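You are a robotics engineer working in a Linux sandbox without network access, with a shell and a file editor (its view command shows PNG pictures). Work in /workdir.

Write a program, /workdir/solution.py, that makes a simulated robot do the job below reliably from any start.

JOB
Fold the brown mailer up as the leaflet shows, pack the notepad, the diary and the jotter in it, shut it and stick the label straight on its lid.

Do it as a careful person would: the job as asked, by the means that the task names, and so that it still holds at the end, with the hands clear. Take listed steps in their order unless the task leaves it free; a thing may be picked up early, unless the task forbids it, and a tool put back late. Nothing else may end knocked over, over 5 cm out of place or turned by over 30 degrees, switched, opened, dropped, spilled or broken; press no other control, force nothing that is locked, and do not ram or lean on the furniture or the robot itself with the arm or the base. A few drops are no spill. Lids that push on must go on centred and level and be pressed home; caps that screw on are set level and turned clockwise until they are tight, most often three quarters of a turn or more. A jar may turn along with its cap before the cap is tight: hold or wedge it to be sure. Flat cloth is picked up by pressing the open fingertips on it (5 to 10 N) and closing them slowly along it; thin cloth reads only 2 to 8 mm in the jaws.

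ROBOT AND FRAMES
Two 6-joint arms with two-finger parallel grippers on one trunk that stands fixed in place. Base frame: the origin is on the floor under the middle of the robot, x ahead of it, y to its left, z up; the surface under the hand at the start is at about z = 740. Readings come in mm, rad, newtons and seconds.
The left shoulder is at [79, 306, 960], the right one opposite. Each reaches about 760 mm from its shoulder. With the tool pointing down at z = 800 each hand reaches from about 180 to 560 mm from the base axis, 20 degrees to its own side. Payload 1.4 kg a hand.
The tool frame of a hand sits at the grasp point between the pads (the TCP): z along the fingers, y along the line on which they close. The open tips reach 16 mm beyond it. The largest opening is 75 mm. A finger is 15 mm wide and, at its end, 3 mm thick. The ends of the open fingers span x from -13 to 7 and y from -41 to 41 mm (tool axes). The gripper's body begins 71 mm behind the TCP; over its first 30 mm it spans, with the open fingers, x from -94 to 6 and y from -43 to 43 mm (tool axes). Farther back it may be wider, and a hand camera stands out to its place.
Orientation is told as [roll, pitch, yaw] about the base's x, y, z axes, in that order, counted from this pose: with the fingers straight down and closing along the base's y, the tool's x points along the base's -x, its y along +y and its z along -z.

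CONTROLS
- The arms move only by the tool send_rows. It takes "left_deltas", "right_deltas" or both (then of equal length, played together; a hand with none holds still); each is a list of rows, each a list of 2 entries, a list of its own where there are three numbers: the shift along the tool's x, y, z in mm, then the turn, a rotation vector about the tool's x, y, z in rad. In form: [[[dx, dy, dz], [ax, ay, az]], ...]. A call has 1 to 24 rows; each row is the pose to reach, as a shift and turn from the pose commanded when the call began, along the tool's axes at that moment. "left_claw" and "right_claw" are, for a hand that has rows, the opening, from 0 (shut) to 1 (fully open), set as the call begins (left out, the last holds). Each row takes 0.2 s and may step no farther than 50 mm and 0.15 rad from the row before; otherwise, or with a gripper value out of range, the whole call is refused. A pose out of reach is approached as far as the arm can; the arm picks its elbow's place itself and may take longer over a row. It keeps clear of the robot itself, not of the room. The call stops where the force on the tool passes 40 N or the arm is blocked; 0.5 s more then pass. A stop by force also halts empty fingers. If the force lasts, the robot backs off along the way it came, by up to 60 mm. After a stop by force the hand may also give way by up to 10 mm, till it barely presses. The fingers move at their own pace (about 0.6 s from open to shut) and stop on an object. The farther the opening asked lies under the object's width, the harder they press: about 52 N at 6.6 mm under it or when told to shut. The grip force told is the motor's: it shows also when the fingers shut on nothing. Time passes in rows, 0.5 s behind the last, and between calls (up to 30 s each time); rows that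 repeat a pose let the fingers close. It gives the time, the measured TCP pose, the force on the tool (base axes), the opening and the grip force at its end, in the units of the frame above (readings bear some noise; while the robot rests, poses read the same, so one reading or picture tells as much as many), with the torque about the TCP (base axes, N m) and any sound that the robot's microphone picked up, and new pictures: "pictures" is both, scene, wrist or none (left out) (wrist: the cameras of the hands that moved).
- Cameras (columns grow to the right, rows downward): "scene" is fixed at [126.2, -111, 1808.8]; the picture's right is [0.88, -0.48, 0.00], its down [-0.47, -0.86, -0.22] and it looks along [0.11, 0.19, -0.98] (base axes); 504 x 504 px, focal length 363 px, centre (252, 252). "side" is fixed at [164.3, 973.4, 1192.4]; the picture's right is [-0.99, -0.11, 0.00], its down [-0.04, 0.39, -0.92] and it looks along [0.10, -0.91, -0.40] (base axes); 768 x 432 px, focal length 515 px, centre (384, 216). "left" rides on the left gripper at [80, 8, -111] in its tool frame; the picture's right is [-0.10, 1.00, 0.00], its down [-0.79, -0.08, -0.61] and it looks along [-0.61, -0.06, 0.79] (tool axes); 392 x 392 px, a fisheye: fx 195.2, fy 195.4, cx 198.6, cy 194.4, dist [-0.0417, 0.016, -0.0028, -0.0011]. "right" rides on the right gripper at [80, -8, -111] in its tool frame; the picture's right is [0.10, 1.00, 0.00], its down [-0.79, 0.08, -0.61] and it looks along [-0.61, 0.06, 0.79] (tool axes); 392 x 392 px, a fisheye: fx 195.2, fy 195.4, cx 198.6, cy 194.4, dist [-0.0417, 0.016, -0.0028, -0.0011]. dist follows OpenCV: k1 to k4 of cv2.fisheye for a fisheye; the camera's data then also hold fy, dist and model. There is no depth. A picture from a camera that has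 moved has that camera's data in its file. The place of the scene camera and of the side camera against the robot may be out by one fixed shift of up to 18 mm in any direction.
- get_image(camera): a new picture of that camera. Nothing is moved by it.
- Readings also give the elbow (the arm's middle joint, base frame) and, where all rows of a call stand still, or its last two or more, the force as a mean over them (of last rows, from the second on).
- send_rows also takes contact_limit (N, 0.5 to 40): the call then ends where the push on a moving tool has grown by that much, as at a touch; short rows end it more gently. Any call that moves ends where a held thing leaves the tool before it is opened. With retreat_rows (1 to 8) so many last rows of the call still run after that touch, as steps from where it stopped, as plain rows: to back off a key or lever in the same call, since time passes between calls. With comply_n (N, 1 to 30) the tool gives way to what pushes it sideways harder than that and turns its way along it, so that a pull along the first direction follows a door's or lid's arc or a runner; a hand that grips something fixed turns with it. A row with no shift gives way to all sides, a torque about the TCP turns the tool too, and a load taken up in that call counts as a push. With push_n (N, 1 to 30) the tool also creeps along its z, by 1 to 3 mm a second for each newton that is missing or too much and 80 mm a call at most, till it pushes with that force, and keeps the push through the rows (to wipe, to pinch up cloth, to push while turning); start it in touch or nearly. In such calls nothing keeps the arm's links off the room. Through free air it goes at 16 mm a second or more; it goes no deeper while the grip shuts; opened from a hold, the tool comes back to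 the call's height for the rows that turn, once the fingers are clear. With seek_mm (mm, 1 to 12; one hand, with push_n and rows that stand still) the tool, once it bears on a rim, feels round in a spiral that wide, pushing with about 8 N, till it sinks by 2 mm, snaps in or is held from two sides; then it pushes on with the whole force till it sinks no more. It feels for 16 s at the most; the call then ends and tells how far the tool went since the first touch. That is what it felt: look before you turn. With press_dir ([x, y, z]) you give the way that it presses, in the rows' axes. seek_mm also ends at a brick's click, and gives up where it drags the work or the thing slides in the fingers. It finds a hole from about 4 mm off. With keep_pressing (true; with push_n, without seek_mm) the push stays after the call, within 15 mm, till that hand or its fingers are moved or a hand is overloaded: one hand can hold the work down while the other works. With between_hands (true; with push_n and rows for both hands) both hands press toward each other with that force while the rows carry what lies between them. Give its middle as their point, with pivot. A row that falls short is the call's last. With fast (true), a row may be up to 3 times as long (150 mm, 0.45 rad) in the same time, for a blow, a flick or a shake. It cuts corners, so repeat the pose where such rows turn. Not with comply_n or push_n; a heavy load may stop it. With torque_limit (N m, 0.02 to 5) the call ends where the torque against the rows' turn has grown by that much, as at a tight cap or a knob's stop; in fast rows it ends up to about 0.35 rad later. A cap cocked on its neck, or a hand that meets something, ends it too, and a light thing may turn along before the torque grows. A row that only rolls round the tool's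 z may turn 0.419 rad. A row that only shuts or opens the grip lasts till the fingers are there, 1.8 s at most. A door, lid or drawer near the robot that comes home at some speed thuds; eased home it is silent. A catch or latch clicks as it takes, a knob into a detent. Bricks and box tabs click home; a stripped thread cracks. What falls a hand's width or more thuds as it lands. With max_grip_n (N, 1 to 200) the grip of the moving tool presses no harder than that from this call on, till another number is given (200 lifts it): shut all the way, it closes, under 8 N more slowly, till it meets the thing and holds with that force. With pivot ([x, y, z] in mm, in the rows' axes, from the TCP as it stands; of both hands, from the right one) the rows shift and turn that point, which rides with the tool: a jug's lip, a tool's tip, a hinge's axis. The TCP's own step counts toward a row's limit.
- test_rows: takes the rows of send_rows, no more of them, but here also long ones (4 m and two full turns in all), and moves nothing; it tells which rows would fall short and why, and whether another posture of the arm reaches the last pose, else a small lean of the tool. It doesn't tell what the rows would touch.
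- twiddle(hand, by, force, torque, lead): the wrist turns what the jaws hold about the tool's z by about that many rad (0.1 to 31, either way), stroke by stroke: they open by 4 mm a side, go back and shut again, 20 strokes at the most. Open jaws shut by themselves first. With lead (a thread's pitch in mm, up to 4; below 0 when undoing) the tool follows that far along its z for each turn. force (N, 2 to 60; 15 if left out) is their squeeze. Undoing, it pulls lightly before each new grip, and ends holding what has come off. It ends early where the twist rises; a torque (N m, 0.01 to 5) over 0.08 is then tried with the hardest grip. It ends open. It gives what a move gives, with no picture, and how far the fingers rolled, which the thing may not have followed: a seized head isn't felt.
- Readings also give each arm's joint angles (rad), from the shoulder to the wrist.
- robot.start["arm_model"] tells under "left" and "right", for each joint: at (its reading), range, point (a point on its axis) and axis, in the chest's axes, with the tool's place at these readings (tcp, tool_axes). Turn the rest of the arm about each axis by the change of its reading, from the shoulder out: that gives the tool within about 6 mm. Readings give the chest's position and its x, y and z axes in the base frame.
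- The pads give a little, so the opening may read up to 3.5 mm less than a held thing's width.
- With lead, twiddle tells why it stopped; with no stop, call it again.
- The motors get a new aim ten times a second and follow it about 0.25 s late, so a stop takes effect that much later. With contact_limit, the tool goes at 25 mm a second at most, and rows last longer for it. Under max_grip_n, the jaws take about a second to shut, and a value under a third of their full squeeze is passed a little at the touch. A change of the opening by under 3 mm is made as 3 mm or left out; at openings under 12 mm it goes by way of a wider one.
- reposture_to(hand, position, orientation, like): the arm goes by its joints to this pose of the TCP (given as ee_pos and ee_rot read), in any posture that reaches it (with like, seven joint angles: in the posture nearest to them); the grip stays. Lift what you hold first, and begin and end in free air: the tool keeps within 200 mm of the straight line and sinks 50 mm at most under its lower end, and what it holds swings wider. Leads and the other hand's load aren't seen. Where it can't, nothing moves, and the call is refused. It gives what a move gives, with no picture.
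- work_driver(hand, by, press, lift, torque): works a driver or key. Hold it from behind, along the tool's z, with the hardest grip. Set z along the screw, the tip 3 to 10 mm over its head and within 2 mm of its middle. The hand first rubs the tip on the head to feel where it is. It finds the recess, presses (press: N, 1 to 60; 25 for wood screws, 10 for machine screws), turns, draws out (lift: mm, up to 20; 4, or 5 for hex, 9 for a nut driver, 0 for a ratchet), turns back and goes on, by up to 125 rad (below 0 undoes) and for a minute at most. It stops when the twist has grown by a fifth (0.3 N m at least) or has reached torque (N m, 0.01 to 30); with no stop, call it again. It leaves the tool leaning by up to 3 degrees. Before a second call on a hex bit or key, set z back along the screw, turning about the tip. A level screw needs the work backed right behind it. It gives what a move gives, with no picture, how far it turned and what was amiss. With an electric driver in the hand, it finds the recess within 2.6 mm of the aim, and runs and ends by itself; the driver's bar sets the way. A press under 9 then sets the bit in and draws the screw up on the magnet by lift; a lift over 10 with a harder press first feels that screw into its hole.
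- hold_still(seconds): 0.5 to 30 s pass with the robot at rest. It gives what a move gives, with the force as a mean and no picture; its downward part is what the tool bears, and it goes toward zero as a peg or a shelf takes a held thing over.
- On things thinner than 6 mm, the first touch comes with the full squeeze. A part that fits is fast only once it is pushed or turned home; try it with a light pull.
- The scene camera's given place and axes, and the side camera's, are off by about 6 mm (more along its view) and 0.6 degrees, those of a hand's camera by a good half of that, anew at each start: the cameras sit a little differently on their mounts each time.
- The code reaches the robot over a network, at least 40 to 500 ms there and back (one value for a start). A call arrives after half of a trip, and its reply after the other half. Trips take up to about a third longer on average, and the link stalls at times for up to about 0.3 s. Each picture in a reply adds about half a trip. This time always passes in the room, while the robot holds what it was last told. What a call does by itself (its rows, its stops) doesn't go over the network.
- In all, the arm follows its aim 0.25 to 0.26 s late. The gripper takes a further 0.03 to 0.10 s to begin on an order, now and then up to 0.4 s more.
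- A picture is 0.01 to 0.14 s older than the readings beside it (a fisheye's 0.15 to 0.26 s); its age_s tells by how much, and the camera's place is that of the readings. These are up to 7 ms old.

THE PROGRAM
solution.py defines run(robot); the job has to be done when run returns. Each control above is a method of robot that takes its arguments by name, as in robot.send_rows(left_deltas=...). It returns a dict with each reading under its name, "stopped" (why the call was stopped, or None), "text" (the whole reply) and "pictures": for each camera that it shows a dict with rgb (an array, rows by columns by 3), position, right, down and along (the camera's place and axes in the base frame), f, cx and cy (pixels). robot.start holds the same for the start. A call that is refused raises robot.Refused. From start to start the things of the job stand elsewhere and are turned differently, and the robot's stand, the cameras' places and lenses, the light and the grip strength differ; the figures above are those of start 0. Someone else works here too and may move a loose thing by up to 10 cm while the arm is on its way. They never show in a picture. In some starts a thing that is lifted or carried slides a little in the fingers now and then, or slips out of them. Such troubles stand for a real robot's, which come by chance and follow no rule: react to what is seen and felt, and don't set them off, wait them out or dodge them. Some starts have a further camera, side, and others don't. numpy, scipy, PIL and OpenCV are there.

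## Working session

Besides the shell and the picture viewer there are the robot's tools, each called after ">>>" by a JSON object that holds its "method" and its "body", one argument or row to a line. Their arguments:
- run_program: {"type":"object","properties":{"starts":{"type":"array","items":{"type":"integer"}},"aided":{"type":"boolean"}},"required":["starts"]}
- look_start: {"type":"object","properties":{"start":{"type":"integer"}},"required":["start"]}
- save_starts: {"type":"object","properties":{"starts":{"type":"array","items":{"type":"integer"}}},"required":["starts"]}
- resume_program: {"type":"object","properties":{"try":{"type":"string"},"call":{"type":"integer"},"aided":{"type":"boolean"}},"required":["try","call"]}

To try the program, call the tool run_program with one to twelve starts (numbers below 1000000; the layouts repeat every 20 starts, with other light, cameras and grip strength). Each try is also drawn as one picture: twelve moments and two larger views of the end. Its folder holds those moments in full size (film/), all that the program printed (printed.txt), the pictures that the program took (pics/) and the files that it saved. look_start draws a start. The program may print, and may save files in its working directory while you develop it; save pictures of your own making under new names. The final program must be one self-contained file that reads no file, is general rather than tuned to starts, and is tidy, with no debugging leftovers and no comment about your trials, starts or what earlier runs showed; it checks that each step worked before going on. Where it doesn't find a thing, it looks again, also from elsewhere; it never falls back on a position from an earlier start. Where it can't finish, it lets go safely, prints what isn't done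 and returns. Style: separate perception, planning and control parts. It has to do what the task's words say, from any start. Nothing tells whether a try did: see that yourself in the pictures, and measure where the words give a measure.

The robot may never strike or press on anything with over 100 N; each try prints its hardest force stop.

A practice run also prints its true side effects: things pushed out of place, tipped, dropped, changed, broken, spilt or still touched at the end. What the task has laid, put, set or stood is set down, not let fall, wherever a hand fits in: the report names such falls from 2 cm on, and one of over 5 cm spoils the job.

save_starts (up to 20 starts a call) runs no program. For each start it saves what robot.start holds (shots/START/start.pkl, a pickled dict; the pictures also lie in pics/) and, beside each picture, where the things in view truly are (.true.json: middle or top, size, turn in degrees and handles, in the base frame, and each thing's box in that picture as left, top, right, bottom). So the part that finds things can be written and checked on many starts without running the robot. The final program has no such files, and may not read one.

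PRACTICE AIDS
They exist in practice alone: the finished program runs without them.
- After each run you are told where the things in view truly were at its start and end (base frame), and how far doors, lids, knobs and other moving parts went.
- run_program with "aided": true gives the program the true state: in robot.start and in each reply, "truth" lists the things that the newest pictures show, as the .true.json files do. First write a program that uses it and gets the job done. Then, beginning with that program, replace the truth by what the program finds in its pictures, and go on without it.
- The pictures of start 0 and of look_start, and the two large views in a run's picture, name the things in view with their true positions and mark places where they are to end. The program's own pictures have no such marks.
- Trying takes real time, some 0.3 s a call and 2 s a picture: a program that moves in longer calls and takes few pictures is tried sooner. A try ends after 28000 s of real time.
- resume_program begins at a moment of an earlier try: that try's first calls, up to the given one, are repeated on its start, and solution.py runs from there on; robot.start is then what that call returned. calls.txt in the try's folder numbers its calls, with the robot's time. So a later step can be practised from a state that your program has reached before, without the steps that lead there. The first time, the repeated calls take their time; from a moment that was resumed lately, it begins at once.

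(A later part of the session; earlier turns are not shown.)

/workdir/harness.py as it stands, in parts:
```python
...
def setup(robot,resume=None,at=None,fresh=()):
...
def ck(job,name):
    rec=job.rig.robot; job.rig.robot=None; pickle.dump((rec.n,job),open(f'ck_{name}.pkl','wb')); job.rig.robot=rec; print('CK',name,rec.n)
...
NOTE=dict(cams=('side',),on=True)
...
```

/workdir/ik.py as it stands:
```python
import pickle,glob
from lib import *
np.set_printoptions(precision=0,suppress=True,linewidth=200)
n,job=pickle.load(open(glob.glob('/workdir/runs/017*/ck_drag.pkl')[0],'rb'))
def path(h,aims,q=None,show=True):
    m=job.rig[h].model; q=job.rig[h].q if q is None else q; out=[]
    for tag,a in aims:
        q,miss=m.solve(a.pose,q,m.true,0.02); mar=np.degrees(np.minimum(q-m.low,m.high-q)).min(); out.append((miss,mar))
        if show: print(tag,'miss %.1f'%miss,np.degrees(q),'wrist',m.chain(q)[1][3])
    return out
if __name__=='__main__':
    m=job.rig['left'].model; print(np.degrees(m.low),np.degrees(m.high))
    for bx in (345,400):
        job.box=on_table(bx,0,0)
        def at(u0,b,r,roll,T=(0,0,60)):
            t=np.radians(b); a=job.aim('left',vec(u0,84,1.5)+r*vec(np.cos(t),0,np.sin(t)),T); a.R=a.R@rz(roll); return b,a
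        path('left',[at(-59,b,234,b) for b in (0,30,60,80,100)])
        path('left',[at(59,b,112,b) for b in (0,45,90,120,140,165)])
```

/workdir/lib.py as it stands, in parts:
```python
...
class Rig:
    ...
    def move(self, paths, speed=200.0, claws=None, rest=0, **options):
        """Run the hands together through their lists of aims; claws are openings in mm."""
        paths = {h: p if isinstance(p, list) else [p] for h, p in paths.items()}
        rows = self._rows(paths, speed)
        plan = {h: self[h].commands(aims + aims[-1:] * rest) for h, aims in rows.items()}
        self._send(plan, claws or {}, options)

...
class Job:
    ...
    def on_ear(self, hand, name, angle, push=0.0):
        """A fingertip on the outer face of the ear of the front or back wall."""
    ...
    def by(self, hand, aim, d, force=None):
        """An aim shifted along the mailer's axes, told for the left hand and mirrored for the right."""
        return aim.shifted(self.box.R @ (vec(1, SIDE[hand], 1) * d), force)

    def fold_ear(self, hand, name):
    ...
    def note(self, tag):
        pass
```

```bash
cd /workdir && cat src/a_geometry.py src/b_arm.py src/e_control.py harness.py solution.py
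```

```text
"""Fold a roll-end mailer, pack three books into it, shut it and label it.

Lengths are in mm and angles in degrees unless a name says otherwise.  The
mailer's frame has its origin under the middle of the floor panel, u toward
the lid, v to the left and z up.
"""
import re

import cv2
import numpy as np
from scipy import ndimage
from scipy.optimize import least_squares
from scipy.spatial.transform import Rotation

# =============================================================================
# Geometry
# =============================================================================

TABLE_Z = 740.0
HANDS = ("left", "right")
SIDE = {"left": 1, "right": -1}
OTHER = {"left": "right", "right": "left"}
TOOL_DOWN = np.diag([-1.0, 1.0, -1.0])


def vec(*a):
    return np.array(a, float)


def unit(v):
    return np.asarray(v, float) / np.linalg.norm(v)


def rot(w):
    """Rotation matrix of a rotation vector (rad)."""
    x, y, z = w
    angle = (x * x + y * y + z * z) ** 0.5
    if angle < 1e-12:
        return np.eye(3)
    k = np.array([[0, -z, y], [z, 0, -x], [-y, x, 0]]) / angle
    return np.eye(3) + np.sin(angle) * k + (1 - np.cos(angle)) * (k @ k)


def rotvec(matrix):
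    return Rotation.from_matrix(matrix).as_rotvec()


def rx(deg):
    return rot((np.radians(deg), 0, 0))


def ry(deg):
    return rot((0, np.radians(deg), 0))


def rz(deg):
    return rot((0, 0, np.radians(deg)))


def wrap(deg, period=360.0):
    return (deg + period / 2) % period - period / 2


class Pose:
    """A rigid motion: a rotation R, then a shift p."""

    def __init__(self, p=(0, 0, 0), R=None):
        self.p = np.array(p, float)
        self.R = np.eye(3) if R is None else R

    def __matmul__(self, other):
        return Pose(self.p + self.R @ other.p, self.R @ other.R)

    def __call__(self, points):
        return np.asarray(points, float) @ self.R.T + self.p

    def inv(self):
        return Pose(-self.R.T @ self.p, self.R.T)

    def shifted(self, d):
        return Pose(self.p + d, self.R)

    def toward(self, other, share):
        turn = rotvec(self.R.T @ other.R)
        return Pose(self.p + share * (other.p - self.p), self.R @ rot(share * turn))

    def gap(self, other):
        """Distance (mm) and angle (rad) to another pose."""
        return np.linalg.norm(other.p - self.p), np.linalg.norm(rotvec(self.R.T @ other.R))

    @property
    def yaw(self):
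        return np.degrees(np.arctan2(self.R[1, 0], self.R[0, 0]))


def on_table(x, y, yaw):
    return Pose((x, y, TABLE_Z), rz(yaw))


# ---- The die-cut blank ------------------------------------------------------

CARD = 3.0


def arc(u, v, radius, start, end, n=6):
    return [(u + radius * np.cos(a), v + radius * np.sin(a)) for a in np.radians(np.linspace(start, end, n))]


def both_sides(half):
    return half + [(u, -v) for u, v in reversed(half)]


def die_cut():
    """name -> (parent, a point of its crease, the crease's axis, outline), parents first."""
    panels = {
        "floor": (None, None, None, both_sides([(-59, 108.2), (59, 108.2)])),
        "front": ("floor", (-59, 0), (0, 1),
                  both_sides([(-106.5, 0.01), (-107.8, 5), (-111.5, 8.7), (-116.5, 10), (-116.5, 105), (-59, 105)])),
        "back": ("floor", (59, 0), (0, -1), both_sides([(59, 105), (117, 105)])),
        "lid": ("back", (117, 0), (0, -1), both_sides([(117, 97.5), (231, 97.5)])),
        "tuck": ("lid", (231, 0), (0, -1), both_sides([(231, 92.5)] + arc(263.5, 72.5, 20, 90, 0))),
    }
    ear = [(61.5, 105), (61.5, 155), (65, 159.5), (100, 159.5), (114, 135), (115, 105)]
    flaps = {
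        "front ear": ("front", 105, [(-u, v) for u, v in ear]),
        "back ear": ("back", 105, ear),
        "outer": ("floor", 108.2, [(-59, 108.2), (-59, 166.3), (59, 166.3), (59, 108.2)]),
        "top": ("outer", 166.3, [(-56, 166.3), (-56, 173.2), (56, 173.2), (56, 166.3)]),
        "inner": ("top", 173.2, [(-56, 173.2), (-53, 228.5), (53, 228.5), (56, 173.2)]),
        "wing": ("lid", 97.5, [(119.5, 97.5), (125, 113), (135, 126), (150, 137), (169, 146), (207.5, 146),
                               (225, 97.5)]),
    }
    for hand, s in SIDE.items():
        for name, (parent, v, outline) in flaps.items():
            parent = f"{hand} {parent}" if parent in flaps else parent
            panels[f"{hand} {name}"] = (parent, (0, s * v), (s, 0), [(a, s * b) for a, b in outline])
    return panels


PANELS = die_cut()
CREASES = [name for name in PANELS if name != "floor"]


def panel_poses(folds):
    """Where each panel's flat coordinates go, in the mailer's frame, at these crease angles."""
    poses = {}
    for name, (parent, point, axis, _) in PANELS.items():
        if parent is None:
            poses[name] = Pose()
            continue
        R = rot(np.radians(folds.get(name, 0.0)) * vec(*axis, 0))
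        pivot = vec(*point, CARD / 2)
        poses[name] = poses[parent] @ Pose(pivot - R @ pivot, R)
    return poses


def outline_samples(outline, spacing):
    """Points along a polygon, with the outward normal at each."""
    corners = np.array(outline, float)
    following = np.roll(corners, -1, 0)
    sense = np.sign(np.sum(corners[:, 0] * following[:, 1] - corners[:, 1] * following[:, 0]))
    points, normals = [], []
    for a, b in zip(corners, following):
        length = np.linalg.norm(b - a)
        count = int(round(length / spacing))
        for i in range(count):
            points.append(a + (b - a) * (i + 0.5) / count)
            normals.append(sense * vec(b[1] - a[1], a[0] - b[0]) / length)
    return np.array(points), np.array(normals)


# =============================================================================
# The arm's model
# =============================================================================

JOINTS = [0, 1, 3, 4, 5, 6]                                  # the third listed joint is a dummy
STIFFNESS = vec(80, 80, 80, 12, 12, 12)                      # N m / rad
FRICTION = np.radians([0.26, 0.75, 0.55, 0.42, 0.44, 0.40])  # how far a moving joint trails its aim
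TIP = vec(2, 0, 16)                                          # the shut fingertips in the tool's frame
FULL_OPENING = 75.0


def camera_mount(hand):
    s = SIDE[hand]
    axes = np.column_stack([(-0.097 * s, 0.9953, 0), (-0.7875, -0.0767 * s, -0.6115), (-0.6086, -0.0595 * s, 0.7913)])
    return Pose((80.3, 7.9 * s, -111.3), Rotation.from_matrix(axes).as_matrix())


def nudge(x):
    """A small rigid motion from three shifts and three turns."""
    return Pose(x[:3], rot(np.radians(x[3:6])))


class ArmModel:
    """Kinematics of one arm, as its motors tell it and, after calibration, as it truly is.

    errors: joint offsets (6), camera mount (6), arm base (6), sag under gravity (5).
    """

    ERROR_MEAN = np.r_[np.zeros(16), -0.8, 0, 0.05, 0.04, 0.25, 0.5, 0.4]
    ERROR_SIGMA = np.r_[[1.5] * 6, [3.0] * 3, [0.4] * 3, [4.0] * 3, 1.0, 1.5, 0.5, 0.03, 0.05, 0.15, 0.4, 0.3]

    def __init__(self, start, hand):
        model = start["arm_model"][hand]
        chest = Pose(start["chest position"], np.array(start["chest axes"], float).T)
        self.at = np.array(model["at"])[JOINTS]
        self.low, self.high = np.array(model["range"])[JOINTS].T
        self.points = chest(np.array(model["point"])[JOINTS])
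        self.axes = np.array([unit(a) for a in np.array(model["axis"])[JOINTS]]) @ chest.R.T
        self.home = chest @ Pose(model["tcp"], Rotation.from_matrix(np.array(model["tool_axes"]).T).as_matrix())
        self.mount = camera_mount(hand)
        self.errors = self.ERROR_MEAN.copy()

    def chain(self, q):
        """The tool's pose, and a point on and the direction of each joint's axis."""
        R, shift = np.eye(3), np.zeros(3)
        points, axes = np.empty((6, 3)), np.empty((6, 3))
        for i in range(6):
            points[i], axes[i] = R @ self.points[i] + shift, R @ self.axes[i]
            R = R @ rot(self.axes[i] * (q[i] - self.at[i]))
            shift = points[i] - R @ self.points[i]
        return Pose(shift, R) @ self.home, points, axes

    def told(self, q):
        return self.chain(q)[0]

    def gravity_torque(self, q):
        tool, points, axes = self.chain(q)
        centres = np.array([points[0], (points[1] + points[2]) / 2, (points[2] + points[3]) / 2,
                            points[4], points[5], tool((-40, 0, -85))])
        weights = np.triu(np.ones((6, 6))) * vec(0, 1.3, 1.0, 0.45, 0.4, 0.7) * 9.81e-3
        lever = weights @ centres - weights.sum(1)[:, None] * points
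        return lever[:, 0] * axes[:, 1] - lever[:, 1] * axes[:, 0]

    def true(self, q, errors=None, torque=None):
        e = self.errors if errors is None else errors
        torque = self.gravity_torque(q) if torque is None else torque
        sag = np.r_[0, e[18:22] * torque[1:5], e[22] * np.tanh(torque[5] / 0.05)]
        base = Pose(self.points[0]) @ nudge(e[12:18]) @ Pose(-self.points[0])
        return base @ self.told(q + np.radians(e[:6] + sag))

    def camera(self, q, errors=None, torque=None):
        e = self.errors if errors is None else errors
        return self.true(q, e, torque) @ self.mount @ nudge(e[6:12])

    def solve(self, target, seed, forward=None, margin=0.0):
        """Joint angles that bring the tool to a pose, and what is left over (mm)."""
        q = np.array(seed, float)
        for _ in range(40):
            tool, points, axes = self.chain(q)
            now = forward(q) if forward else tool
            miss = np.r_[target.p - now.p, 200 * rotvec(target.R @ now.R.T)]
            if np.linalg.norm(miss) < 0.05:
                break
            J = np.hstack([np.cross(axes, tool.p - points), 200 * axes]).T
            step = J.T @ np.linalg.solve(J @ J.T + 25 * np.eye(6), miss)
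            q = np.clip(q + step * min(1.0, 0.4 / np.abs(step).max()), self.low + margin, self.high - margin)
        return q, np.linalg.norm(miss)

    def give(self, q, aim):
        """How far the soft joints must be aimed beyond q to exert the aim's force and torque."""
        tool, points, axes = self.chain(q)
        return (np.cross(axes, tool(aim.point) - points) @ aim.force + axes @ aim.torque) * 1e-3 / STIFFNESS


def hand_axes(yaw=0.0, forward=0.0, left=0.0):
    """The tool turned by yaw about the vertical, its fingers then swung forward and to the left."""
    swing = np.radians(vec(left, -forward, 0))
    return rot(swing) @ rz(yaw) @ TOOL_DOWN


class Aim:
    """Where a point of the tool shall be, how the tool is turned, and what force it shall exert there."""

    torque = np.zeros(3)

    def __init__(self, place, R, force=(0, 0, 0), point=TIP, torque=(0, 0, 0)):
        self.place, self.R = np.array(place, float), R
        self.force, self.point, self.torque = (np.array(a, float) for a in (force, point, torque))

    @property
    def pose(self):
        return Pose(self.place - self.R @ self.point, self.R)

    def toward(self, other, share):
        here = Pose(self.pose(other.point), self.R).toward(Pose(other.place, other.R), share)
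        return Aim(here.p, here.R, self.force + share * (other.force - self.force), other.point,
                   self.torque + share * (other.torque - self.torque))

    def shifted(self, d, force=None):
        return Aim(self.place + d, self.R, self.force if force is None else force, self.point)


# =============================================================================
# Control
# =============================================================================

class Failed(Exception):
    """A step did not work."""


class Blocked(Failed):
    """A move was stopped or fell short."""


class Arm:
    """One arm's state: what was read last, what is aimed at and what was commanded for it."""

    def __init__(self, start, hand):
        self.hand = hand
        self.model = ArmModel(start, hand)
        self.q = self.model.at.copy()
        self.read(start)
        self.restart()

    def read(self, reply):
        h = self.hand
        R = Rotation.from_euler("xyz", reply[f"{h}_ee_rot"]).as_matrix() @ TOOL_DOWN
        self.reading = Pose(reply[f"{h}_ee_pos"], R)
        self.q = self.model.solve(self.reading, np.array(reply[f"{h}_joint angles"])[JOINTS])[0]
        self.width = reply[f"{h}_width"]
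        self.force = np.array(reply[f"{h}_ft_force"], float)

    def restart(self):
        """Take the arm's present place as its aim and its command."""
        self.command = self.reading
        self.aim_q, self.slack = self.q.copy(), np.zeros(6)
        self.aim = Aim(self.tip(), self.pose.R)

    @property
    def pose(self):
        return self.model.true(self.q)

    def tip(self, point=TIP):
        return self.pose(point)

    def commands(self, aims):
        """For each aim: the joints it needs, the lead against their friction, and the pose to command."""
        q, slack, out = self.aim_q, self.slack, []
        for aim in aims:
            new, miss = self.model.solve(aim.pose, q, self.model.true, margin=0.02)
            if miss > 3:
                raise Blocked(f"the {self.hand} hand cannot reach {aim.place.round()}")
            slack = np.clip(slack + (new - q) / np.radians(0.2), -1, 1)
            q = new
            joints = q + FRICTION * slack + self.model.give(q, aim)
            out.append((aim, q, slack, self.model.told(np.clip(joints, self.model.low, self.model.high))))
        return out


class Rig:
    """Both arms, moved by true poses and forces."""

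    ROW_TIME, ROW_SHIFT, ROW_TURN, ROWS = 0.2, 48.0, 0.145, 24

    def __init__(self, robot):
        self.robot = robot
        self.arms = {hand: Arm(robot.start, hand) for hand in HANDS}
        self.cameras = set(robot.start["pictures"])
        self.heard = ""

    def __getitem__(self, hand):
        return self.arms[hand]

    def picture(self, camera):
        return Picture(camera, self.robot.get_image(camera=camera)["pictures"][camera])

    def move(self, paths, speed=200.0, claws=None, rest=0, **options):
        """Run the hands together through their lists of aims; claws are openings in mm."""
        paths = {h: p if isinstance(p, list) else [p] for h, p in paths.items()}
        rows = self._rows(paths, speed)
        plan = {h: self[h].commands(aims + aims[-1:] * rest) for h, aims in rows.items()}
        self._send(plan, claws or {}, options)

    def grip(self, hand, opening, rows=3, **options):
        arm = self[hand]
        self._send({hand: [(arm.aim, arm.aim_q, arm.slack, arm.command)] * rows}, {hand: opening}, options)

    def settle(self, hands, tolerance=1.0, tries=3):
        """Work off what friction has left between hands in free air and their aims."""
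        for attempt in range(tries):
            plan = {}
            for arm in (self[h] for h in hands):
                if np.linalg.norm(arm.tip(arm.aim.point) - arm.aim.place) < tolerance:
                    continue
                left = arm.aim_q - arm.q
                ahead = arm.model.solve(arm.command, arm.q)[0] - arm.q
                lead = np.where(np.sign(ahead) == np.sign(left), np.abs(ahead), 0.9 * FRICTION)
                lead = np.clip(lead, 0.7 * FRICTION, 2.0 * FRICTION) * np.sign(left)
                lead = np.where(np.abs(left) > np.radians(0.07), lead, 0.0)
                plan[arm.hand] = [(arm.aim, arm.aim_q, np.clip(lead / FRICTION, -1, 1),
                                   arm.model.told(arm.aim_q + lead))] * 2
            if not plan:
                return
            self._send(plan, {}, {})

    def _rows(self, paths, speed):
        rows = {h: [] for h in paths}
        now = {h: self[h].aim for h in paths}
        for leg in range(max(map(len, paths.values()))):
            goals = {h: path[min(leg, len(path) - 1)] for h, path in paths.items()}
            count = 1
            for h, goal in goals.items():
                shift, turn = Pose(now[h].pose(goal.point), now[h].R).gap(Pose(goal.place, goal.R))
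                count = max(count, shift / min(speed * self.ROW_TIME, 40.0), turn / 0.12,
                            np.linalg.norm(goal.force - now[h].force) / 3.0)
            count = int(np.ceil(count))
            for h, goal in goals.items():
                rows[h] += [now[h].toward(goal, (i + 1) / count) for i in range(count)]
            now = goals
        return rows

    def _split_long_rows(self, plan):
        last = {h: self[h].command for h in plan}
        out = {h: [] for h in plan}
        for row in zip(*plan.values()):
            row = dict(zip(plan, row))
            gaps = np.array([last[h].gap(row[h][3]) for h in plan])
            count = max(1, int(np.ceil((gaps / (self.ROW_SHIFT, self.ROW_TURN)).max())))
            for h in plan:
                out[h] += [row[h][:3] + (last[h].toward(row[h][3], (i + 1) / count),) for i in range(count)]
                last[h] = row[h][3]
        return out

    def _send(self, plan, claws, options):
        plan = self._split_long_rows(plan)
        self.heard = ""
        for first in range(0, len(next(iter(plan.values()))), self.ROWS):
            call = dict(options)
            for h, rows in plan.items():
                steps = [self[h].command.inv() @ row[3] for row in rows[first:first + self.ROWS]]
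                call[f"{h}_deltas"] = [[s.p.tolist(), rotvec(s.R).tolist()] for s in steps]
                if h in claws:
                    call[f"{h}_claw"] = float(np.clip(claws[h] / FULL_OPENING, 0, 1))
            reply = self.robot.send_rows(**call)
            self.heard += reply["text"]
            for arm in self.arms.values():
                arm.read(reply)
            if reply["stopped"] or "out of reach" in reply["text"]:
                for h in plan:
                    self[h].restart()
                raise Blocked(reply["stopped"] or re.search(r".*out of reach.*", reply["text"]).group())
            for h, rows in plan.items():
                arm = self[h]
                arm.aim, arm.aim_q, arm.slack, arm.command = rows[first:first + self.ROWS][-1]
import sys,pickle,glob,cv2,os,time,numpy as np
import lib
from lib import *
class Rec:
    """dev wrapper: counts calls, logs, keeps pictures with truth"""
    def __init__(s,robot,n=0,verbose=True):
        s.rb=robot; s.start=robot.start; s.Refused=robot.Refused; s.n=n; s.T={}; s.job=None; s.verbose=verbose; s.tag=''
    def _do(s,name,kw):
        if s.job is not None and name!='get_image':
            os.makedirs('ck',exist_ok=True); s.job.rig.robot=None; pickle.dump((s.n,s.job),open(f'ck/{s.n}.pkl','wb')); s.job.rig.robot=s
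        r=getattr(s.rb,name)(**kw); s.n+=1; s.last=r
        for c,p in (r.get('pictures') or {}).items():
            cv2.imwrite(f'pics/p{s.n:03d}{s.tag}_{c}.png',p['rgb'][...,::-1])
            pickle.dump(dict(pic=p,truth=r.get('truth'),box=getattr(s.job,'box',None),folds=dict(getattr(s.job,'folds',{}))),open(f'pics/p{s.n:03d}_{c}.pkl','wb'))
        if r.get('pictures'):
            for t in r.get('truth') or []: s.T[t['name']]=dict(t,n=s.n)
        if name=='send_rows':
            ex=[l for l in r['text'].split('\n') if l and not l.startswith(('time_s','left_','right_','chest','stops so far')) and 'allow a turn' not in l]
            if ex: print(f'   [{s.n}]',' | '.join(ex)[:260])
        return r
    def __getattr__(s,name): return lambda **kw:s._do(name,kw)
def setup(robot,resume=None,at=None,fresh=()):
    sys.stdout=open('log.txt','w',buffering=1); np.set_printoptions(precision=1,suppress=True,linewidth=200)
    if resume:
        f=f'ck/{resume[1]}' if isinstance(resume[1],int) else f'ck_{resume[1]}'
        n,job=pickle.load(open(glob.glob(f'/workdir/runs/{resume[0]}*/{f}.pkl')[0],'rb')); rec=Rec(robot,at or n); job.rig.robot=rec
        for h in fresh: job.rig[h].read(robot.start); job.rig[h].restart()
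        off=np.linalg.norm(np.array(robot.start['left_ee_pos'])-job.rig['left'].reading.p) if 'left_ee_pos' in robot.start else -1
        print('resumed at',n,'off',round(off,1))
    else:
        rec=Rec(robot); job=Job(rec)
    rec.job=job; LAST.append(job)
    return job,rec
def guard(f):
    import traceback
    def run(robot):
        try: f(robot)
        except Exception as e:
            tb=traceback.extract_tb(e.__traceback__); print('EXC',type(e).__name__,str(e)[:200],[(t.name,t.lineno) for t in tb][1:])
            if LAST:
                try: show(LAST[0],'at exc'); snap(LAST[0],'exc',('side','left','right'))
                except Exception as e2: print(e2)
    return run
LAST=[]
def ck(job,name):
    rec=job.rig.robot; job.rig.robot=None; pickle.dump((rec.n,job),open(f'ck_{name}.pkl','wb')); job.rig.robot=rec; print('CK',name,rec.n)
def show(job,tag='',hands=HANDS):
    o=[]
    for h in hands:
        a=job.rig[h]; B=job.box.inv(); t=B(a.tip(a.aim.point))
        o.append(f"{h[0]} {t} e{t-B(a.aim.place)} r{np.degrees(a.pose.gap(a.aim.pose)[1]):.0f} F{job.box.R.T@a.force} w{a.width:.0f}")
    print(f' [{job.rig.robot.n}] {tag}',' | '.join(o))
SH={'front wall':'front','back wall':'back','lid':'lid'}
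for h in HANDS:
    for a,b in (('front ear','front ear'),('back ear','back ear'),('outer wall','outer'),('wall top','top'),('inner wall','inner'),('lid wing','wing')): SH[f'{h} {a}']=f'{h} {b}'
def tfolds(truth): return {SH.get(t['name'][13:],'tuck' if 'now' in t else None):t['now'] for t in truth or [] if 'now' in t}
def brief(f): return ' '.join(f"{n if ' ' not in n else n[0].upper()+''.join(w[0] for w in n.split()[1:])}={a:.0f}" for n,a in sorted(f.items()) if abs(a)>.6)
def snap(job,tag,cams=('side',)):
    rec=job.rig.robot; rec.tag='_'+tag; T=[]
    for c in cams: T+=rec.get_image(camera=c).get('truth') or []
    rec.tag=''; m=[t for t in T if t['name']=='brown mailer']
    print(f'  TRUE[{rec.n}] {tag}',(m[-1]['centre'],m[-1]['yaw']+90,m[-1]['tilt']) if m else '',brief(tfolds(T)))
    if m: rec.box=on_table(*m[-1]['centre'][:2],m[-1]['yaw']+90)
    return tfolds(T)
CEN={'back':(88,0),'front':(-87.7,0),'lid':(174.2,0),'tuck':(257,0),'floor':(0,0)}
for h,s in SIDE.items():
    for n,c in (('back ear',(86.7,131)),('front ear',(-86.7,131)),('inner',(0,201.5)),('wing',(175.6,118.5)),('outer',(0,137.4)),('top',(0,169.8))): CEN[f'{h} {n}']=(c[0],s*c[1])
def tstate(T,box,folds):
    """true pose and folds from a truth list; unseen folds are fitted, starting from the given ones"""
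    seen=tfolds(T); miss=[n for n in CREASES if n not in seen]; obs={}
    for t in T:
        if 'now' in t: obs[SH.get(t['name'][13:],'tuck')]=t
        if t['name']=='brown mailer': obs['floor']=t
    def st(x): return Pose(box.p+x[:3],rot(x[3:6]*.01)@box.R),dict(seen,**{n:folds.get(n,0)+a for n,a in zip(miss,x[6:])})
    def res(x):
        B,f=st(x); P=panel_poses(f); r=[x[6:]*.01]
        for n,t in obs.items():
            r.append((B@P[n])((*CEN[n],1.5))-t['centre']-vec(0,0,.5))
            if n!='floor': r.append(50*((B@P[n]).R@vec(*PANELS[n][2],0)-t['axis']))
        return np.concatenate(r)
    return st(least_squares(res,np.zeros(6+len(miss))).x)
def see(job,tag,cams=('side','scene'),use=True):
    rec=job.rig.robot; rec.tag='_'+tag; T=[]
    for c in cams: T+=rec.get_image(camera=c).get('truth') or []
    rec.tag=''; B,f=tstate(T,job.box,job.folds); seen=tfolds(T)
    e=Rotation.from_matrix(B.R).as_euler('ZXY',degrees=True)[[0,2,1]]
    print(f'  TRUE[{rec.n}] {tag}',B.p-(0,0,740),'ypr',e,brief(seen),('| ~'+brief({n:a for n,a in f.items() if n not in seen})) if len(seen)<16 else '')
    job.folds=f; rec.B=B
    if use: job.box=on_table(*B.p[:2],B.yaw) if np.abs(e[1:]).max()<4 else job.box
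    return B,f
NOTE=dict(cams=('side',),on=True)
def _note(job,tag):
    if NOTE['on']: show(job,tag); keep=dict(job.folds); job.folds=getattr(job,'tf',keep); job.tf=see(job,tag,NOTE['cams'],False)[1]; job.folds=keep
Job.note=_note
def _locate(job,*a,**k):
    job.folds=getattr(job,'tf',job.folds); B,f=see(job,'loc',('side','scene'),False); job.tf=dict(f); v=B.R[:,1]; yaw=np.degrees(np.arctan2(-v[0],v[1]))
    u=rz(-yaw)@B.R[:,0]; job.tilt=np.degrees(np.arctan2(-u[2],u[0]))
    job.box=on_table(*(B((59,0,1.5))[:2]-rz(yaw)[:2,0]*(59+1.5*np.sin(np.radians(job.tilt)))),yaw)
    if abs(job.tilt)>4: print('     box',job.box.p[:2],round(yaw,1),'tilt',round(job.tilt,1))
Job.locate=_locate
import sys
sys.path.insert(0,'/workdir')
from harness import *
@guard
def run(robot):
    job,rec=setup(robot,('037','carried')); rig=job.rig
    A=job.aim; here=job.here; L,R='left','right'
    NOTE['on']=False
    job.carry(R,on_table(380,75,8)); job.locate()
    job.overfold_front_wall(R); job.locate(); ck(job,'front')
    rig.move({R:A(R,(-100,90,100),(20,0,15))})
    job.fold_ear(R,'front')
    job.fold_ear(R,'back'); job.locate(); ck(job,'rears')
    NOTE['on']=True
    job.lift_off([L],90); rig.move({R:A(R,(0,220,150),(0,10,40))})
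    job.take_front_wall(L); job.locate(); ck(job,'pinch')
    job.raise_side(R); job.locate(); ck(job,'flap')
    job.let_go(L); rig.move({L:A(L,(-30,180,170),(-45,10,40))})
    job.hold_floor(R); job.locate(); ck(job,'floor')
    job.take_lid(L); job.lift_off([R],120); job.locate(); ck(job,'lid')
    snap(job,'end',('side','left','right','scene'))
```

```bash
cd /workdir && sed -n 1,160p src/g_job.py
```

```text
# =============================================================================
# The job
# =============================================================================

OUTER_PAD = TIP + (0, FULL_OPENING / 2, 0)


class Job:
    def __init__(self, robot):
        self.rig = Rig(robot)
        self.calibration = None
        self.box = None
        self.folds = {}

    def aim(self, hand, place, turn=(0, 0, 0), force=(0, 0, 0), point=TIP, torque=(0, 0, 0), frame=None):
        """An aim in the mailer's frame, told for the left hand and mirrored for the right.

        turn: the yaw, then how far the fingers swing forward and inward.
        """
        s = SIDE[hand]
        mirror = vec(1, s, 1)
        frame = frame or self.box
        return Aim(frame(mirror * place), frame.R @ hand_axes(s * turn[0], turn[1], -s * turn[2]),
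                   self.box.R @ (mirror * force), mirror * point, self.box.R @ (s * mirror * torque))

    def here(self, hand):
        arm = self.rig[hand]
        return self.box.inv()(arm.tip(arm.aim.point)) * (1, SIDE[hand], 1)

    def survey(self):
        rig = self.rig
        self.box = on_table(340, 0, 0)
        rig.move({h: self.aim(h, (-20, 340, 200)) for h in HANDS})
        blank = find_blank([rig.picture(c) for c in ("scene", "left", "right")])
        self.calibration = Calibration({h: rig[h].model for h in HANDS}, blank)
        for camera in rig.cameras - set(HANDS):
            self.calibration.add(rig.picture(camera))
        self.box = on_table(340, 0.6 * blank.p[1], 0)
        for view in (((0, 150, 130), (0, 0, 0)), ((-20, 130, 110), (-70, 0, 35)), ((70, 130, 110), (-25, 25, 20)),
                     ((10, 130, 100), (30, 0, 40)), ((-30, 190, 110), (-50, -10, 5)), ((30, 100, 100), (0, 10, 15))):
            rig.move({h: self.aim(h, *view) for h in HANDS}, rest=1, claws=dict.fromkeys(HANDS, 0))
            for hand in HANDS:
                self.calibration.add(rig.picture(hand))
        self.box = self.calibration.mailer
        for view in (((20, 110, 25), (-45, 15, 25)), ((0, 90, 20), (0, 0, 10))):
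            rig.move({h: self.aim(h, *view) for h in HANDS}, rest=1)
            for hand in HANDS:
                self.calibration.add(rig.picture(hand))
        self.box = self.calibration.mailer

    def touch(self, spots):
        """Set fingertips down gently; spots maps a hand to (place, turn, point)."""
        for rise, speed in ((9, 100), (-3, 15)):
            self.rig.move({h: self.aim(h, vec(*place) + (0, 0, rise), turn, point=point)
                           for h, (place, turn, point) in spots.items()}, speed=speed, rest=int(rise < 0))

    def press(self, hands, newtons):
        rig = self.rig
        rig.move({h: Aim(rig[h].tip(rig[h].aim.point), rig[h].aim.R, (0, 0, -newtons), rig[h].aim.point)
                  for h in hands})

    def lift_off(self, hands, rise=30):
        aims = {h: self.rig[h].aim for h in hands}
        self.rig.move({h: [a.shifted(0, (0, 0, 0)), a.shifted((0, 0, rise), (0, 0, 0))] for h, a in aims.items()})

    def drag(self, goal):
        rig = self.rig
        self.touch({h: ((0, 90, CARD), (0, 0, 10), TIP) for h in HANDS})
        self.press(HANDS, 6)
        paths = {}
        for h in HANDS:
            aim = rig[h].aim
            local = self.box.inv()(aim.place)
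            places = [self.box.toward(goal, s)(local) for s in np.linspace(0, 1, 6)]
            paths[h] = [Aim(b, aim.R, aim.force + 2.0 * unit(b - a)) for a, b in zip(places, places[1:])]
        rig.move(paths, speed=60, rest=1)
        self.lift_off(HANDS, 60)
        self.box = goal

    def relocate(self, cameras):
        pictures = [self.rig.picture(c) for c in cameras]
        poses = [self.calibration.camera(p) for p in pictures]
        box = self.box
        state = lambda x: (poses, box @ Pose((x[0], x[1], 0), rz(x[2])), self.folds)
        x, _, matched, drawn = fit_edges(pictures, state, (15, 15, 6), [24, 16, 10, 6, 3, 2, 2])
        self.box = state(x)[1]
        return matched, drawn

    def hold(self, hand, place, turn, newtons=24):
        self.touch({hand: (place, turn, TIP)})
        self.press([hand], newtons)

    def braced(self, hand, aims, share=0.8):
        """The working hand's aims, and the other hand's, which holds the blank against them."""
        holder = self.rig[OTHER[hand]].aim
        return {hand: aims,
                OTHER[hand]: [holder.shifted(0, (*(-share * a.force[:2]), holder.force[2])) for a in aims]}

    def pry(self, hand, edge, out, radius, turn, point, preload, resist, angle):
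        """Lift a flap off the table by the friction of one fingertip pushed against its edge."""
        rig, edge, out, up = self.rig, vec(*edge), vec(*out), vec(0, 0, 1)
        self.touch({hand: (edge + 6 * out, turn, point)})
        start = self.here(hand)
        start += out * ((edge - start) @ out - 2)
        rig.move(self.braced(hand, [self.aim(hand, start, turn, -f * out - 3.5 * up, point) for f in (5, 5, preload)]),
                 speed=10, rest=1)
        crease = self.here(hand) - radius * out
        aims = []
        for rise in np.r_[0, 0, np.cumsum(np.minimum(np.linspace(0.8, 5, 40), 3.0))]:
            a = min(rise / radius, np.radians(angle))
            radial, tangent = np.cos(a) * out + np.sin(a) * up, np.cos(a) * up - np.sin(a) * out
            aims.append(self.aim(hand, crease + radius * radial, turn,
                                 -preload * radial + resist * min(rise / 6, 1) * tangent, point))
            if a >= np.radians(angle):
                break
        rig.move(self.braced(hand, aims))
        slipped = (self.here(hand) - crease) @ radial < radius - 8
        rig.move(self.braced(hand, [aims[-1].shifted(0, (0, 0, 0)),
                                    self.aim(hand, crease + (radius + 18) * radial, turn, point=point)]), speed=100)
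        return not slipped

    def tipped(self, tilt):
        """The mailer's pose when its floor is raised by tilt about the back crease."""
        return self.box @ Pose((59, 0, 0), ry(tilt)) @ Pose((-59, 0, 0))

    def wall(self, name, angle=None, tilt=0.0):
        """The frame in which the front or back wall, at this crease angle, stands upright."""
        angle = self.folds[name] if angle is None else angle
        return self.tipped(tilt) @ panel_poses({name: angle})[name] @ panel_poses({name: 90})[name].inv()

    def on_lid(self, hand, angle, radius, v, turn, moment=0.0, inward=0.0, gap=1.5, point=TIP):
        """A fingertip on the lid's outer face while the back wall stands at this angle."""
        radial, tangent = ry(-angle)[:, 0], ry(-angle)[:, 2]
        return self.aim(hand, vec(59, v, CARD / 2) + radius * radial - gap * tangent, turn,
                        moment / radius * tangent - inward * radial, point)

    def raise_back_wall(self, hand):
        rig, holder = self.rig, OTHER[hand]
        flat, held = (0, 0, 60), (-90, 25, 25)
        rig.move({hand: self.aim(hand, (185, 165, 40), flat, point=OUTER_PAD),
                  holder: self.aim(holder, (-42, 0, 50), held)}, claws={hand: FULL_OPENING, holder: 0})
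        self.hold(holder, (-42, 0, CARD), held, 22)
        rig.move({hand: [self.aim(hand, place, flat, point=OUTER_PAD) for place in ((185, 160, 6), (185, 135, 5))]},
                 speed=50)
        rig.move(self.braced(hand, [self.aim(hand, (185, v, 5), flat, force, OUTER_PAD) for v, force in (
            (115, (0, -2, 1)), (98, (0, -2.5, 1.5)), (82, (0, -2.5, 1.5)))]), speed=30, rest=1)
        sweep = []
        for angle, radius, moment, v in ((8, 125, 250, 82), (15, 123, 400, 82), (30, 120, 420, 82), (45, 118, 420, 82),
                                         (60, 116, 420, 82), (75, 116, 420, 82), (90, 116, 400, 82), (107, 116, 380, 82),
                                         (90, 120, 200, 82), (70, 124, 50, 82), (50, 128, 0, 82), (42, 128, 0, 175)):
            sweep.append(self.on_lid(hand, angle, radius, v, flat, moment, point=OUTER_PAD))
            sweep[-1].R = sweep[-1].R @ rz(SIDE[hand] * min(angle, 90))
        rig.move(self.braced(hand, sweep), speed=100, rest=1)

    def overfold_back_wall(self, hand):
        rig, holder, anchor = self.rig, OTHER[hand], (48, 0, 0)
        rig.move({hand: [self.aim(hand, (100, 230, 130), (0, 0, 55)), self.on_lid(hand, 42, 92, 180, (0, 0, 65))],
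                  holder: [self.aim(holder, (-45, 200, 110), (0, 5, 10)), self.aim(holder, (-15, 200, 40), anchor)]},
```

```bash
cd /workdir && cat runs/069*/log.txt; cat clr.py; cat t25.py; cat mont.py
```

```text
resumed at 88 off 0.2
  TRUE[91] loc [385.2  70.9   0.4] ypr [ 6.6 -0.  -0. ] back=59 front=89 Lw=13 Rfe=1 | ~Lo=2 Lt=-5
  TRUE[101] loc [385.6  71.3   0.5] ypr [6.8 0.  0.1] back=59 front=89 Lfe=-40 Lw=13 Rfe=-40 | ~
CK front 101
  TRUE[110] loc [385.7  72.5   0.5] ypr [ 6.9 -0.  -0. ] back=48 front=82 Lfe=-40 Rbe=-2 | ~Lw=13 Rfe=-40
CK rears 110
  TRUE[118] loc [379.2  70.9   0.4] ypr [ 6.5 -0.1  0.1] back=50 front=89 Lfe=-36 Rfe=89 | ~Lw=13 Rbe=-2 Ro=1
CK pinch 118
 [120] lifted l [-59.1  39.2 107.1] e[-0.1  0.8  0.4] r0 F[-0.9 -0.1 -2.5] w2 | r [ -31.4 -245.    47.2] e[-1.4  0.  -0.8] r0 F[ 0.4 -0.   1.6] w0
  TRUE[121] lifted [359.7  70.6  39.3] ypr [ 6.1 37.9 -0. ] back=50 front=52 Lfe=-36 Rbe=-2 Rfe=89 | ~Lw=13
 [124] under l [-59.8  42.4  30.3] e[-0.8  4.1 -1.4] r1 F[ 1.6  1.5 19.2] w2 | r [ -23.9 -199.3   46.4] e[ 4.1 -3.1 -0.7] r1 F[-1.9 -1.5 -1.5] w0
  TRUE[125] under [374.   73.3   1.2] ypr [ 6.4 -0.8 -0. ] back=50 front=90 Lfe=-36 Lt=1 Rfe=89 Ri=14 Ro=2 Rt=37 | ~Lw=13
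 [126] raised l [-59.2  41.4  30.8] e[-0.2  3.1 -0.9] r0 F[-1.4  4.4 19.1] w2 | r [ -18.6 -103.4  106.5] e[-3.6 12.8  6.2] r3 F[ 1.8 -0.7 -2.1] w0
  TRUE[127] raised [374.1  73.3   0.5] ypr [ 6.4 -0.1  0. ] back=50 front=90 Lfe=-36 Lt=1 Rfe=89 Ri=-1 Rt=24 | ~Lw=13
  TRUE[130] loc [374.1  73.4   0.5] ypr [ 6.4 -0.1  0. ] back=50 front=89 Lfe=-36 Li=1 Rfe=89 Ri=-1 Rt=24 | ~Lw=13
CK flap 130
  TRUE[140] loc [374.6  73.5   0.5] ypr [ 6.3 -0.  -0. ] back=51 front=84 Lfe=-36 Rfe=89 Rt=24 | ~Li=1 Lw=13 Ri=-1
CK floor 140
 [142] astride l [149.1  80.1  78.3] e[-0.5  0.1 -1.9] r0 F[ 7.4  1.7 -1.9] w75 | r [-11.6 -12.8   0.3] e[-2.6 -3.6 -3.2] r1 F[ 0.2 -1.  17.4] w0
  TRUE[143] astride [374.7  73.5   0.5] ypr [ 6.3 -0.1 -0.1] back=51 front=84 Lfe=-36 Lw=13 Rfe=89 | ~Li=1 Ri=-1 Rt=24
 [145] pinched l [ 60.9  80.5 112.8] e[0.4 0.5 3.3] r1 F[-2.4 -0.6  3.9] w2 | r [ -9.7 -13.8   0.4] e[-0.6 -4.7 -3.1] r1 F[-1.9 -2.  16.1] w0
  TRUE[146] pinched [374.4  73.7   0.6] ypr [ 6.4 -0.1 -0. ] back=93 front=84 Lw=3 lid=-2 Rfe=89 tuck=-1 | ~Lfe=-36 Li=1 Ri=-1 Rt=24
 [147] pressed l [ 57.4  82.6 107.5] e[-3.1  2.6 -2. ] r2 F[-1.  -1.  23.6] w2 | r [ -9.4 -13.7   0.4] e[-0.4 -4.6 -3.1] r1 F[-1.9 -0.8 16. ] w0
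  TRUE[148] pressed [374.4  73.7   0.6] ypr [ 6.4 -0.1 -0. ] back=93 front=84 Lw=3 lid=-2 Rfe=89 tuck=-1 | ~Lfe=-36 Li=1 Ri=-1 Rt=24
  TRUE[151] loc [373.9  73.8   0.7] ypr [ 6.1 -0.  -0. ] back=93 front=84 Lw=3 lid=-2 Rfe=89 tuck=-1 | ~Lfe=-36 Li=1 Ri=-1 Rt=24
CK lid 151
  TRUE[155] end ([374.0, 74.0, 742.0], 6.0, 0) back=93 front=84 Lw=3 lid=-2 Rfe=89 tuck=-1
"""offline clearance + reach check"""
from ik import job
from lib import *
np.set_printoptions(precision=0,suppress=True,linewidth=200)
OUT=[(5,16),(-9,16),(-20,0),(-40,-20),(-65,-40),(-94,-55),(-94,-71),(5,-71)]
def grid(poly,step):
    p=np.array(poly,np.float32); e=outline_samples(poly,step)[0]
    g=[(a,b) for a in np.arange(p[:,0].min(),p[:,0].max(),step*2) for b in np.arange(p[:,1].min(),p[:,1].max(),step*2) if cv2.pointPolygonTest(p,(float(a),float(b)),False)>0]
    return np.vstack([e,p]+([g] if g else []))
FG=grid(OUT,3)
def cyl(a,b,r):
    a,b=np.array(a,float),np.array(b,float); d=unit(b-a); e=unit(np.cross(d,(.3,.5,.81))); f=np.cross(d,e)
    return np.array([a+(b-a)*s+r*(np.cos(t)*e+np.sin(t)*f) for s in np.linspace(0,1,max(2,int(np.linalg.norm(b-a)/8))) for t in np.linspace(0,6.28,20)])
def boxp(x,y,z): return np.array([(a,b,c) for a in np.linspace(*x,12) for b in np.linspace(*y,10) for c in np.linspace(*z,3)])
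def parts(h,q,w):
    m=job.rig[h].model; T=m.true(q); t0,pts,ax=m.chain(q); C=T@t0.inv(); o={}
    th=np.interp(FG[:,1],(-71,-62,16),(6,25,3))
    for n,s in (('f+',1),('f-',-1)):
        P=np.vstack([np.c_[FG[:,0],s*(w/2+k*th),FG[:,1]] for k in (0,.5,1)]); o[n]=T(P[P[:,2]<4]); o['tip'+n[1]]=T(P[P[:,2]>=4])
    o['plate']=T(boxp((-94,6),(-43,43),(-88,-71))); o['motor']=T(cyl((-46,0,-88),(-46,0,-190),29))
    o['cam']=T(np.vstack([boxp((68,103),(-18+8*SIDE[h],18+8*SIDE[h]),(-136,-100)),cyl((0,0,-105),(80,0,-120),10)]))
    c=T((-46,0,-164)); a=C.R@ax[4]*SIDE[h]
    o['j5']=cyl(c,c+100*a,28); o['fore']=cyl(C(pts[3]),C(pts[2]),32)
    return o
PG={n:grid(p[3],2.5) for n,p in PANELS.items()}
from scipy.spatial import cKDTree
def world(box,folds):
    P=panel_poses(folds); return {n:cKDTree((box@P[n])(np.c_[g,np.full(len(g),1.5)])) for n,g in PG.items()}
def ab(n): return n if ' ' not in n else n[0].upper()+''.join(w[0] for w in n.split()[1:])
Q={}
def check(tag,h,aim,w=0,folds={},lim=10,other=None,box=None):
    m=job.rig[h].model; q,miss=m.solve(aim.pose,Q.get(h,job.rig[h].q),m.true,.02)
    if miss>3:
        q2,m2=m.solve(aim.pose,job.rig[h].q,m.true,.02)
        if m2<miss: q,miss=q2,m2
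    Q[h]=q; mar=np.degrees(np.minimum(q-m.low,m.high-q)); o=parts(h,q,w); W=world(box or job.box,folds); out=[]
    for n,P in o.items():
        if not n.startswith('tip'):
            d={k:t.query(P,distance_upper_bound=40)[0].min()-1.5 for k,t in W.items()}
            out+=[f'{n}/{ab(k)}:{v:.0f}' for k,v in d.items() if v<lim]
            if P[:,2].min()-740<lim-4: out.append(f'{n}/table:{P[:,2].min()-740:.0f}')
        e=np.linalg.norm(np.maximum(np.c_[P[:,0]-165,P[:,2]-860,800-P[:,2]],0),axis=1).min()
        if e<25: out.append(f'{n}/PLATE:{e:.0f}')
    if other is not None:
        d=cKDTree(np.vstack(list(other.values()))).query(np.vstack(list(o.values())))[0].min()
        if d<60: out.append(f'OTHER:{d:.0f}')
    print(tag,h[0],'MISS %.0f'%miss if miss>1 else '',f'J{mar.argmin()+1}:{mar.min():.0f}',' '.join(out))
    return o
def cmd(h,aim):
    m=job.rig[h].model; q=m.solve(aim.pose,Q.get(h,job.rig[h].q),m.true,.02)[0]; j=q+m.give(q,aim); P=m.told(j)
    return f'      cmd cam {P((85,8*SIDE[h],-118))-(0,0,740)} tip {P(TIP)-aim.place} margin {np.degrees(np.minimum(j-m.low,m.high-j)).min():.0f}'
def env(o,h):
    P=job.box.inv()(np.vstack(list(o.values())))*(1,SIDE[h],1); P=P[P[:,2]<82]
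    return f'      env v<{P[:,1].max():.0f} u {P[:,0].min():.0f}..{P[:,0].max():.0f}' if len(P) else ''
from clr import *
L,R='left','right'
job.box=on_table(385,50,0)
def env(o,h):
    P=job.box.inv()(np.vstack(list(o.values())))*(1,SIDE[h],1); P=P[P[:,2]<82]
    return f'      env v<{P[:,1].max():.0f} u {P[:,0].min():.0f}..{P[:,0].max():.0f}'
def on_ear(hand,name,angle,turn,wall):
    s, t = (1 if name == "back" else -1), np.radians(angle)
    radial, tangent = vec(-s * np.sin(t), np.cos(t), 0), vec(-s * np.cos(t), -np.sin(t), 0)
    lean = job.box.inv() @ job.wall(name,wall)
    gap = np.interp(angle, (0, 90, 150), (5, 2, 5))
    return job.aim(hand, lean(vec(59 * s, 105, 32) + 39 * radial - gap * tangent), turn)
F={'front':90,'back':55,'lid':4,'left wing':12,'left front ear':-41,'right front ear':-41}
for h in (R,L):
  for a,turn in ((-25,(0,0,45)),(0,(0,0,45)),(20,(0,5,45)),(45,(0,10,42)),(70,(0,15,38)),(95,(0,20,30)),(120,(0,22,25)),(140,(0,22,20)),(160,(0,22,15))):
    o=check(f'back {a}',h,on_ear(h,'back',a,turn,55),0,dict(F,**{h+' back ear':max(a,0)}),lim=12); print(env(o,h)) if a<30 and h==R else 0
  for a,turn in ((-60,(45,0,10)),(-40,(45,0,10)),(0,(50,5,15)),(45,(50,5,20)),(95,(50,5,25)),(130,(50,5,25)),(160,(50,5,25))):
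    o=check(f'front {a}',h,on_ear(h,'front',a,turn,90),0,dict(F,**{h+' front ear':max(a,-41)}),lim=12); print(env(o,h)) if a<30 and h==R else 0
import sys,cv2,glob,os,numpy as np
# mont.py run cols height item[:x0,y0,x1,y1] ...   item = glob in runs/<run>*/pics (or a path); writes v/a.png
run,cols,H=sys.argv[1],int(sys.argv[2]),int(sys.argv[3]); ims=[]
if os.path.exists('/workdir/v/a.png'): os.remove('/workdir/v/a.png')
for a in sys.argv[4:]:
    f,*c=a.split(':')
    for f in sorted(glob.glob(f) if '/' in f else glob.glob(f'/workdir/runs/{run}*/pics/{f}.png')):
        im=cv2.imread(f)
        if c: x0,y0,x1,y1=map(int,c[0].split(',')); im=im[y0:y1,x0:x1]
        im=(255*(im/255.)**.8).astype(np.uint8)
        im=cv2.resize(im,(int(im.shape[1]*H/im.shape[0]),H),interpolation=cv2.INTER_CUBIC if H>im.shape[0] else cv2.INTER_AREA)
        cv2.putText(im,f.split('/')[-1][:-4],(3,14),0,.5,(0,255,255),1); ims.append(im)
rows=[np.hstack(ims[i:i+cols]) for i in range(0,len(ims),cols)]; W=max(r.shape[1] for r in rows)
cv2.imwrite('/workdir/v/a.png',np.vstack([np.pad(r,((0,0),(0,W-r.shape[1]),(0,0))) for r in rows]))
```

```bash
cd /workdir && ls runs/069*/pics | grep png | tr '\n' ' '; python3 mont.py 069 3 400 'p121*_side:200,60,640,430' 'p125*_side:200,60,640,430' 'p127*_side:200,60,640,430' 'p15*end_side:200,60,640,430' 'p15*end_right' 'p15*end_scene'
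```

```text
112_scene.png 114_side.png 115_scene.png 126_side.png 127_scene.png 136_side.png 137_scene.png 145_side.png 146_scene.png 149_side.png 153_side.png 156_side.png 158_side.png 159_scene.png 169_side.png 170_scene.png 173_side.png 176_side.png 178_side.png 181_side.png 182_scene.png 183_side.png 184_left.png 185_right.png 186_scene.png p090_loc_side.png p091_loc_scene.png p100_loc_side.png p101_loc_scene.png p109_loc_side.png p110_loc_scene.png p117_loc_side.png p118_loc_scene.png p121_lifted_side.png p125_under_side.png p127_raised_side.png p129_loc_side.png p130_loc_scene.png p139_loc_side.png p140_loc_scene.png p143_astride_side.png p146_pinched_side.png p148_pressed_side.png p150_loc_side.png p151_loc_scene.png p152_end_side.png p153_end_left.png p154_end_right.png p155_end_scene.png 
```

View /workdir/v/a.png

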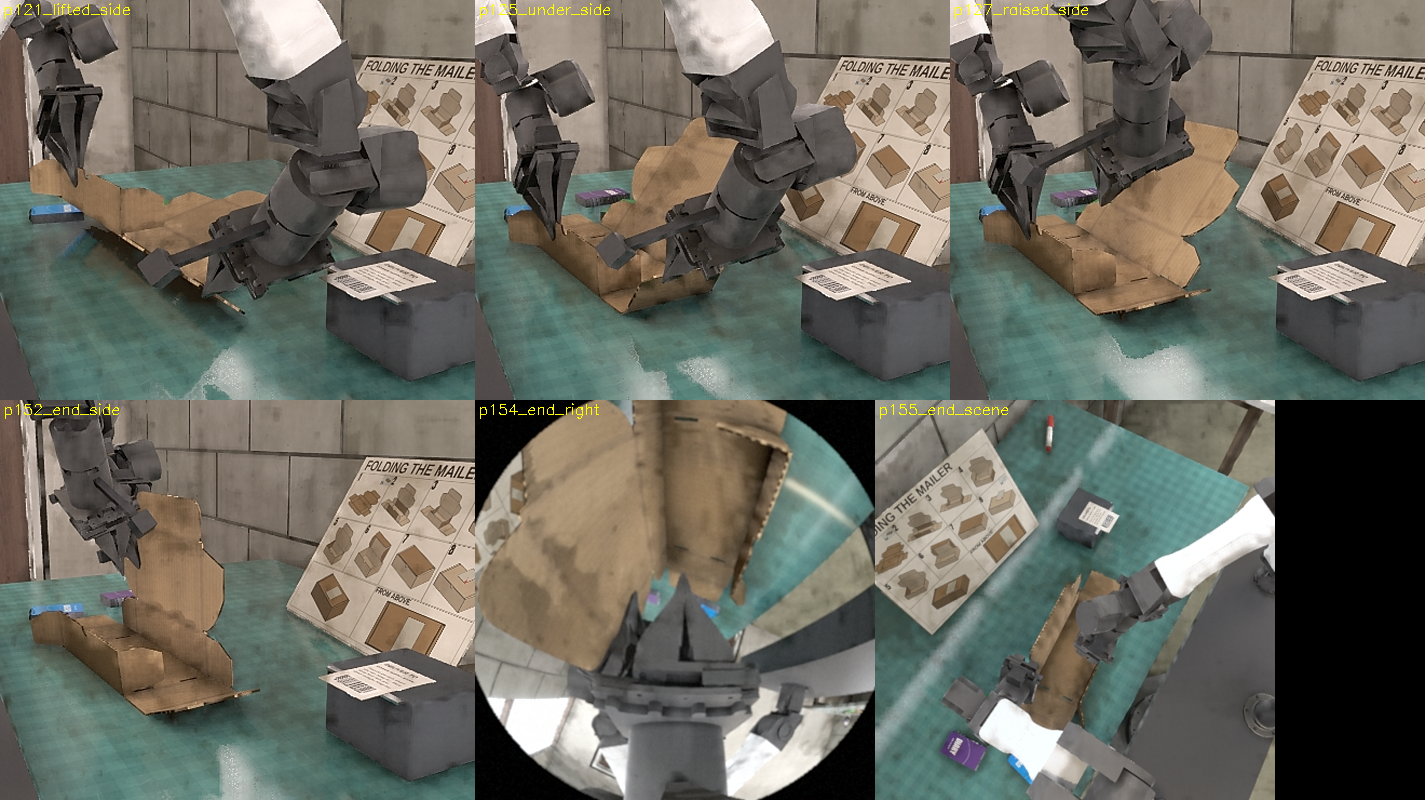

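```bash
cd /workdir
cat > solution.py <<'E'
import sys
sys.path.insert(0,'/workdir')
from harness import *
@guard
def run(robot):
    job,rec=setup(robot,('069','front')); rig=job.rig
    A=job.aim; here=job.here; L,R='left','right'
    NOTE['on']=False
    rig.move({R:A(R,(-100,90,100),(20,0,15))})
    job.fold_ear(R,'front'); job.locate(); ck(job,'rfe')
    NOTE['on']=True; NOTE['cams']=('side','right')
    first=job.on_ear(R,'back',-22)
    rig.move({R:[job.by(R,first,d) for d in ((0,45,110),(0,45,52))]},claws={R:0}); job.note('above')
    rig.move({R:first}); job.note('first')
    for a in (0,21,42,63,84):
        rig.move({R:job.on_ear(R,'back',a,np.interp(a,(0,30,100),(0,1,1.6)))},speed=100); job.note(f'a{a}')
E
```

```text
(no output)
```

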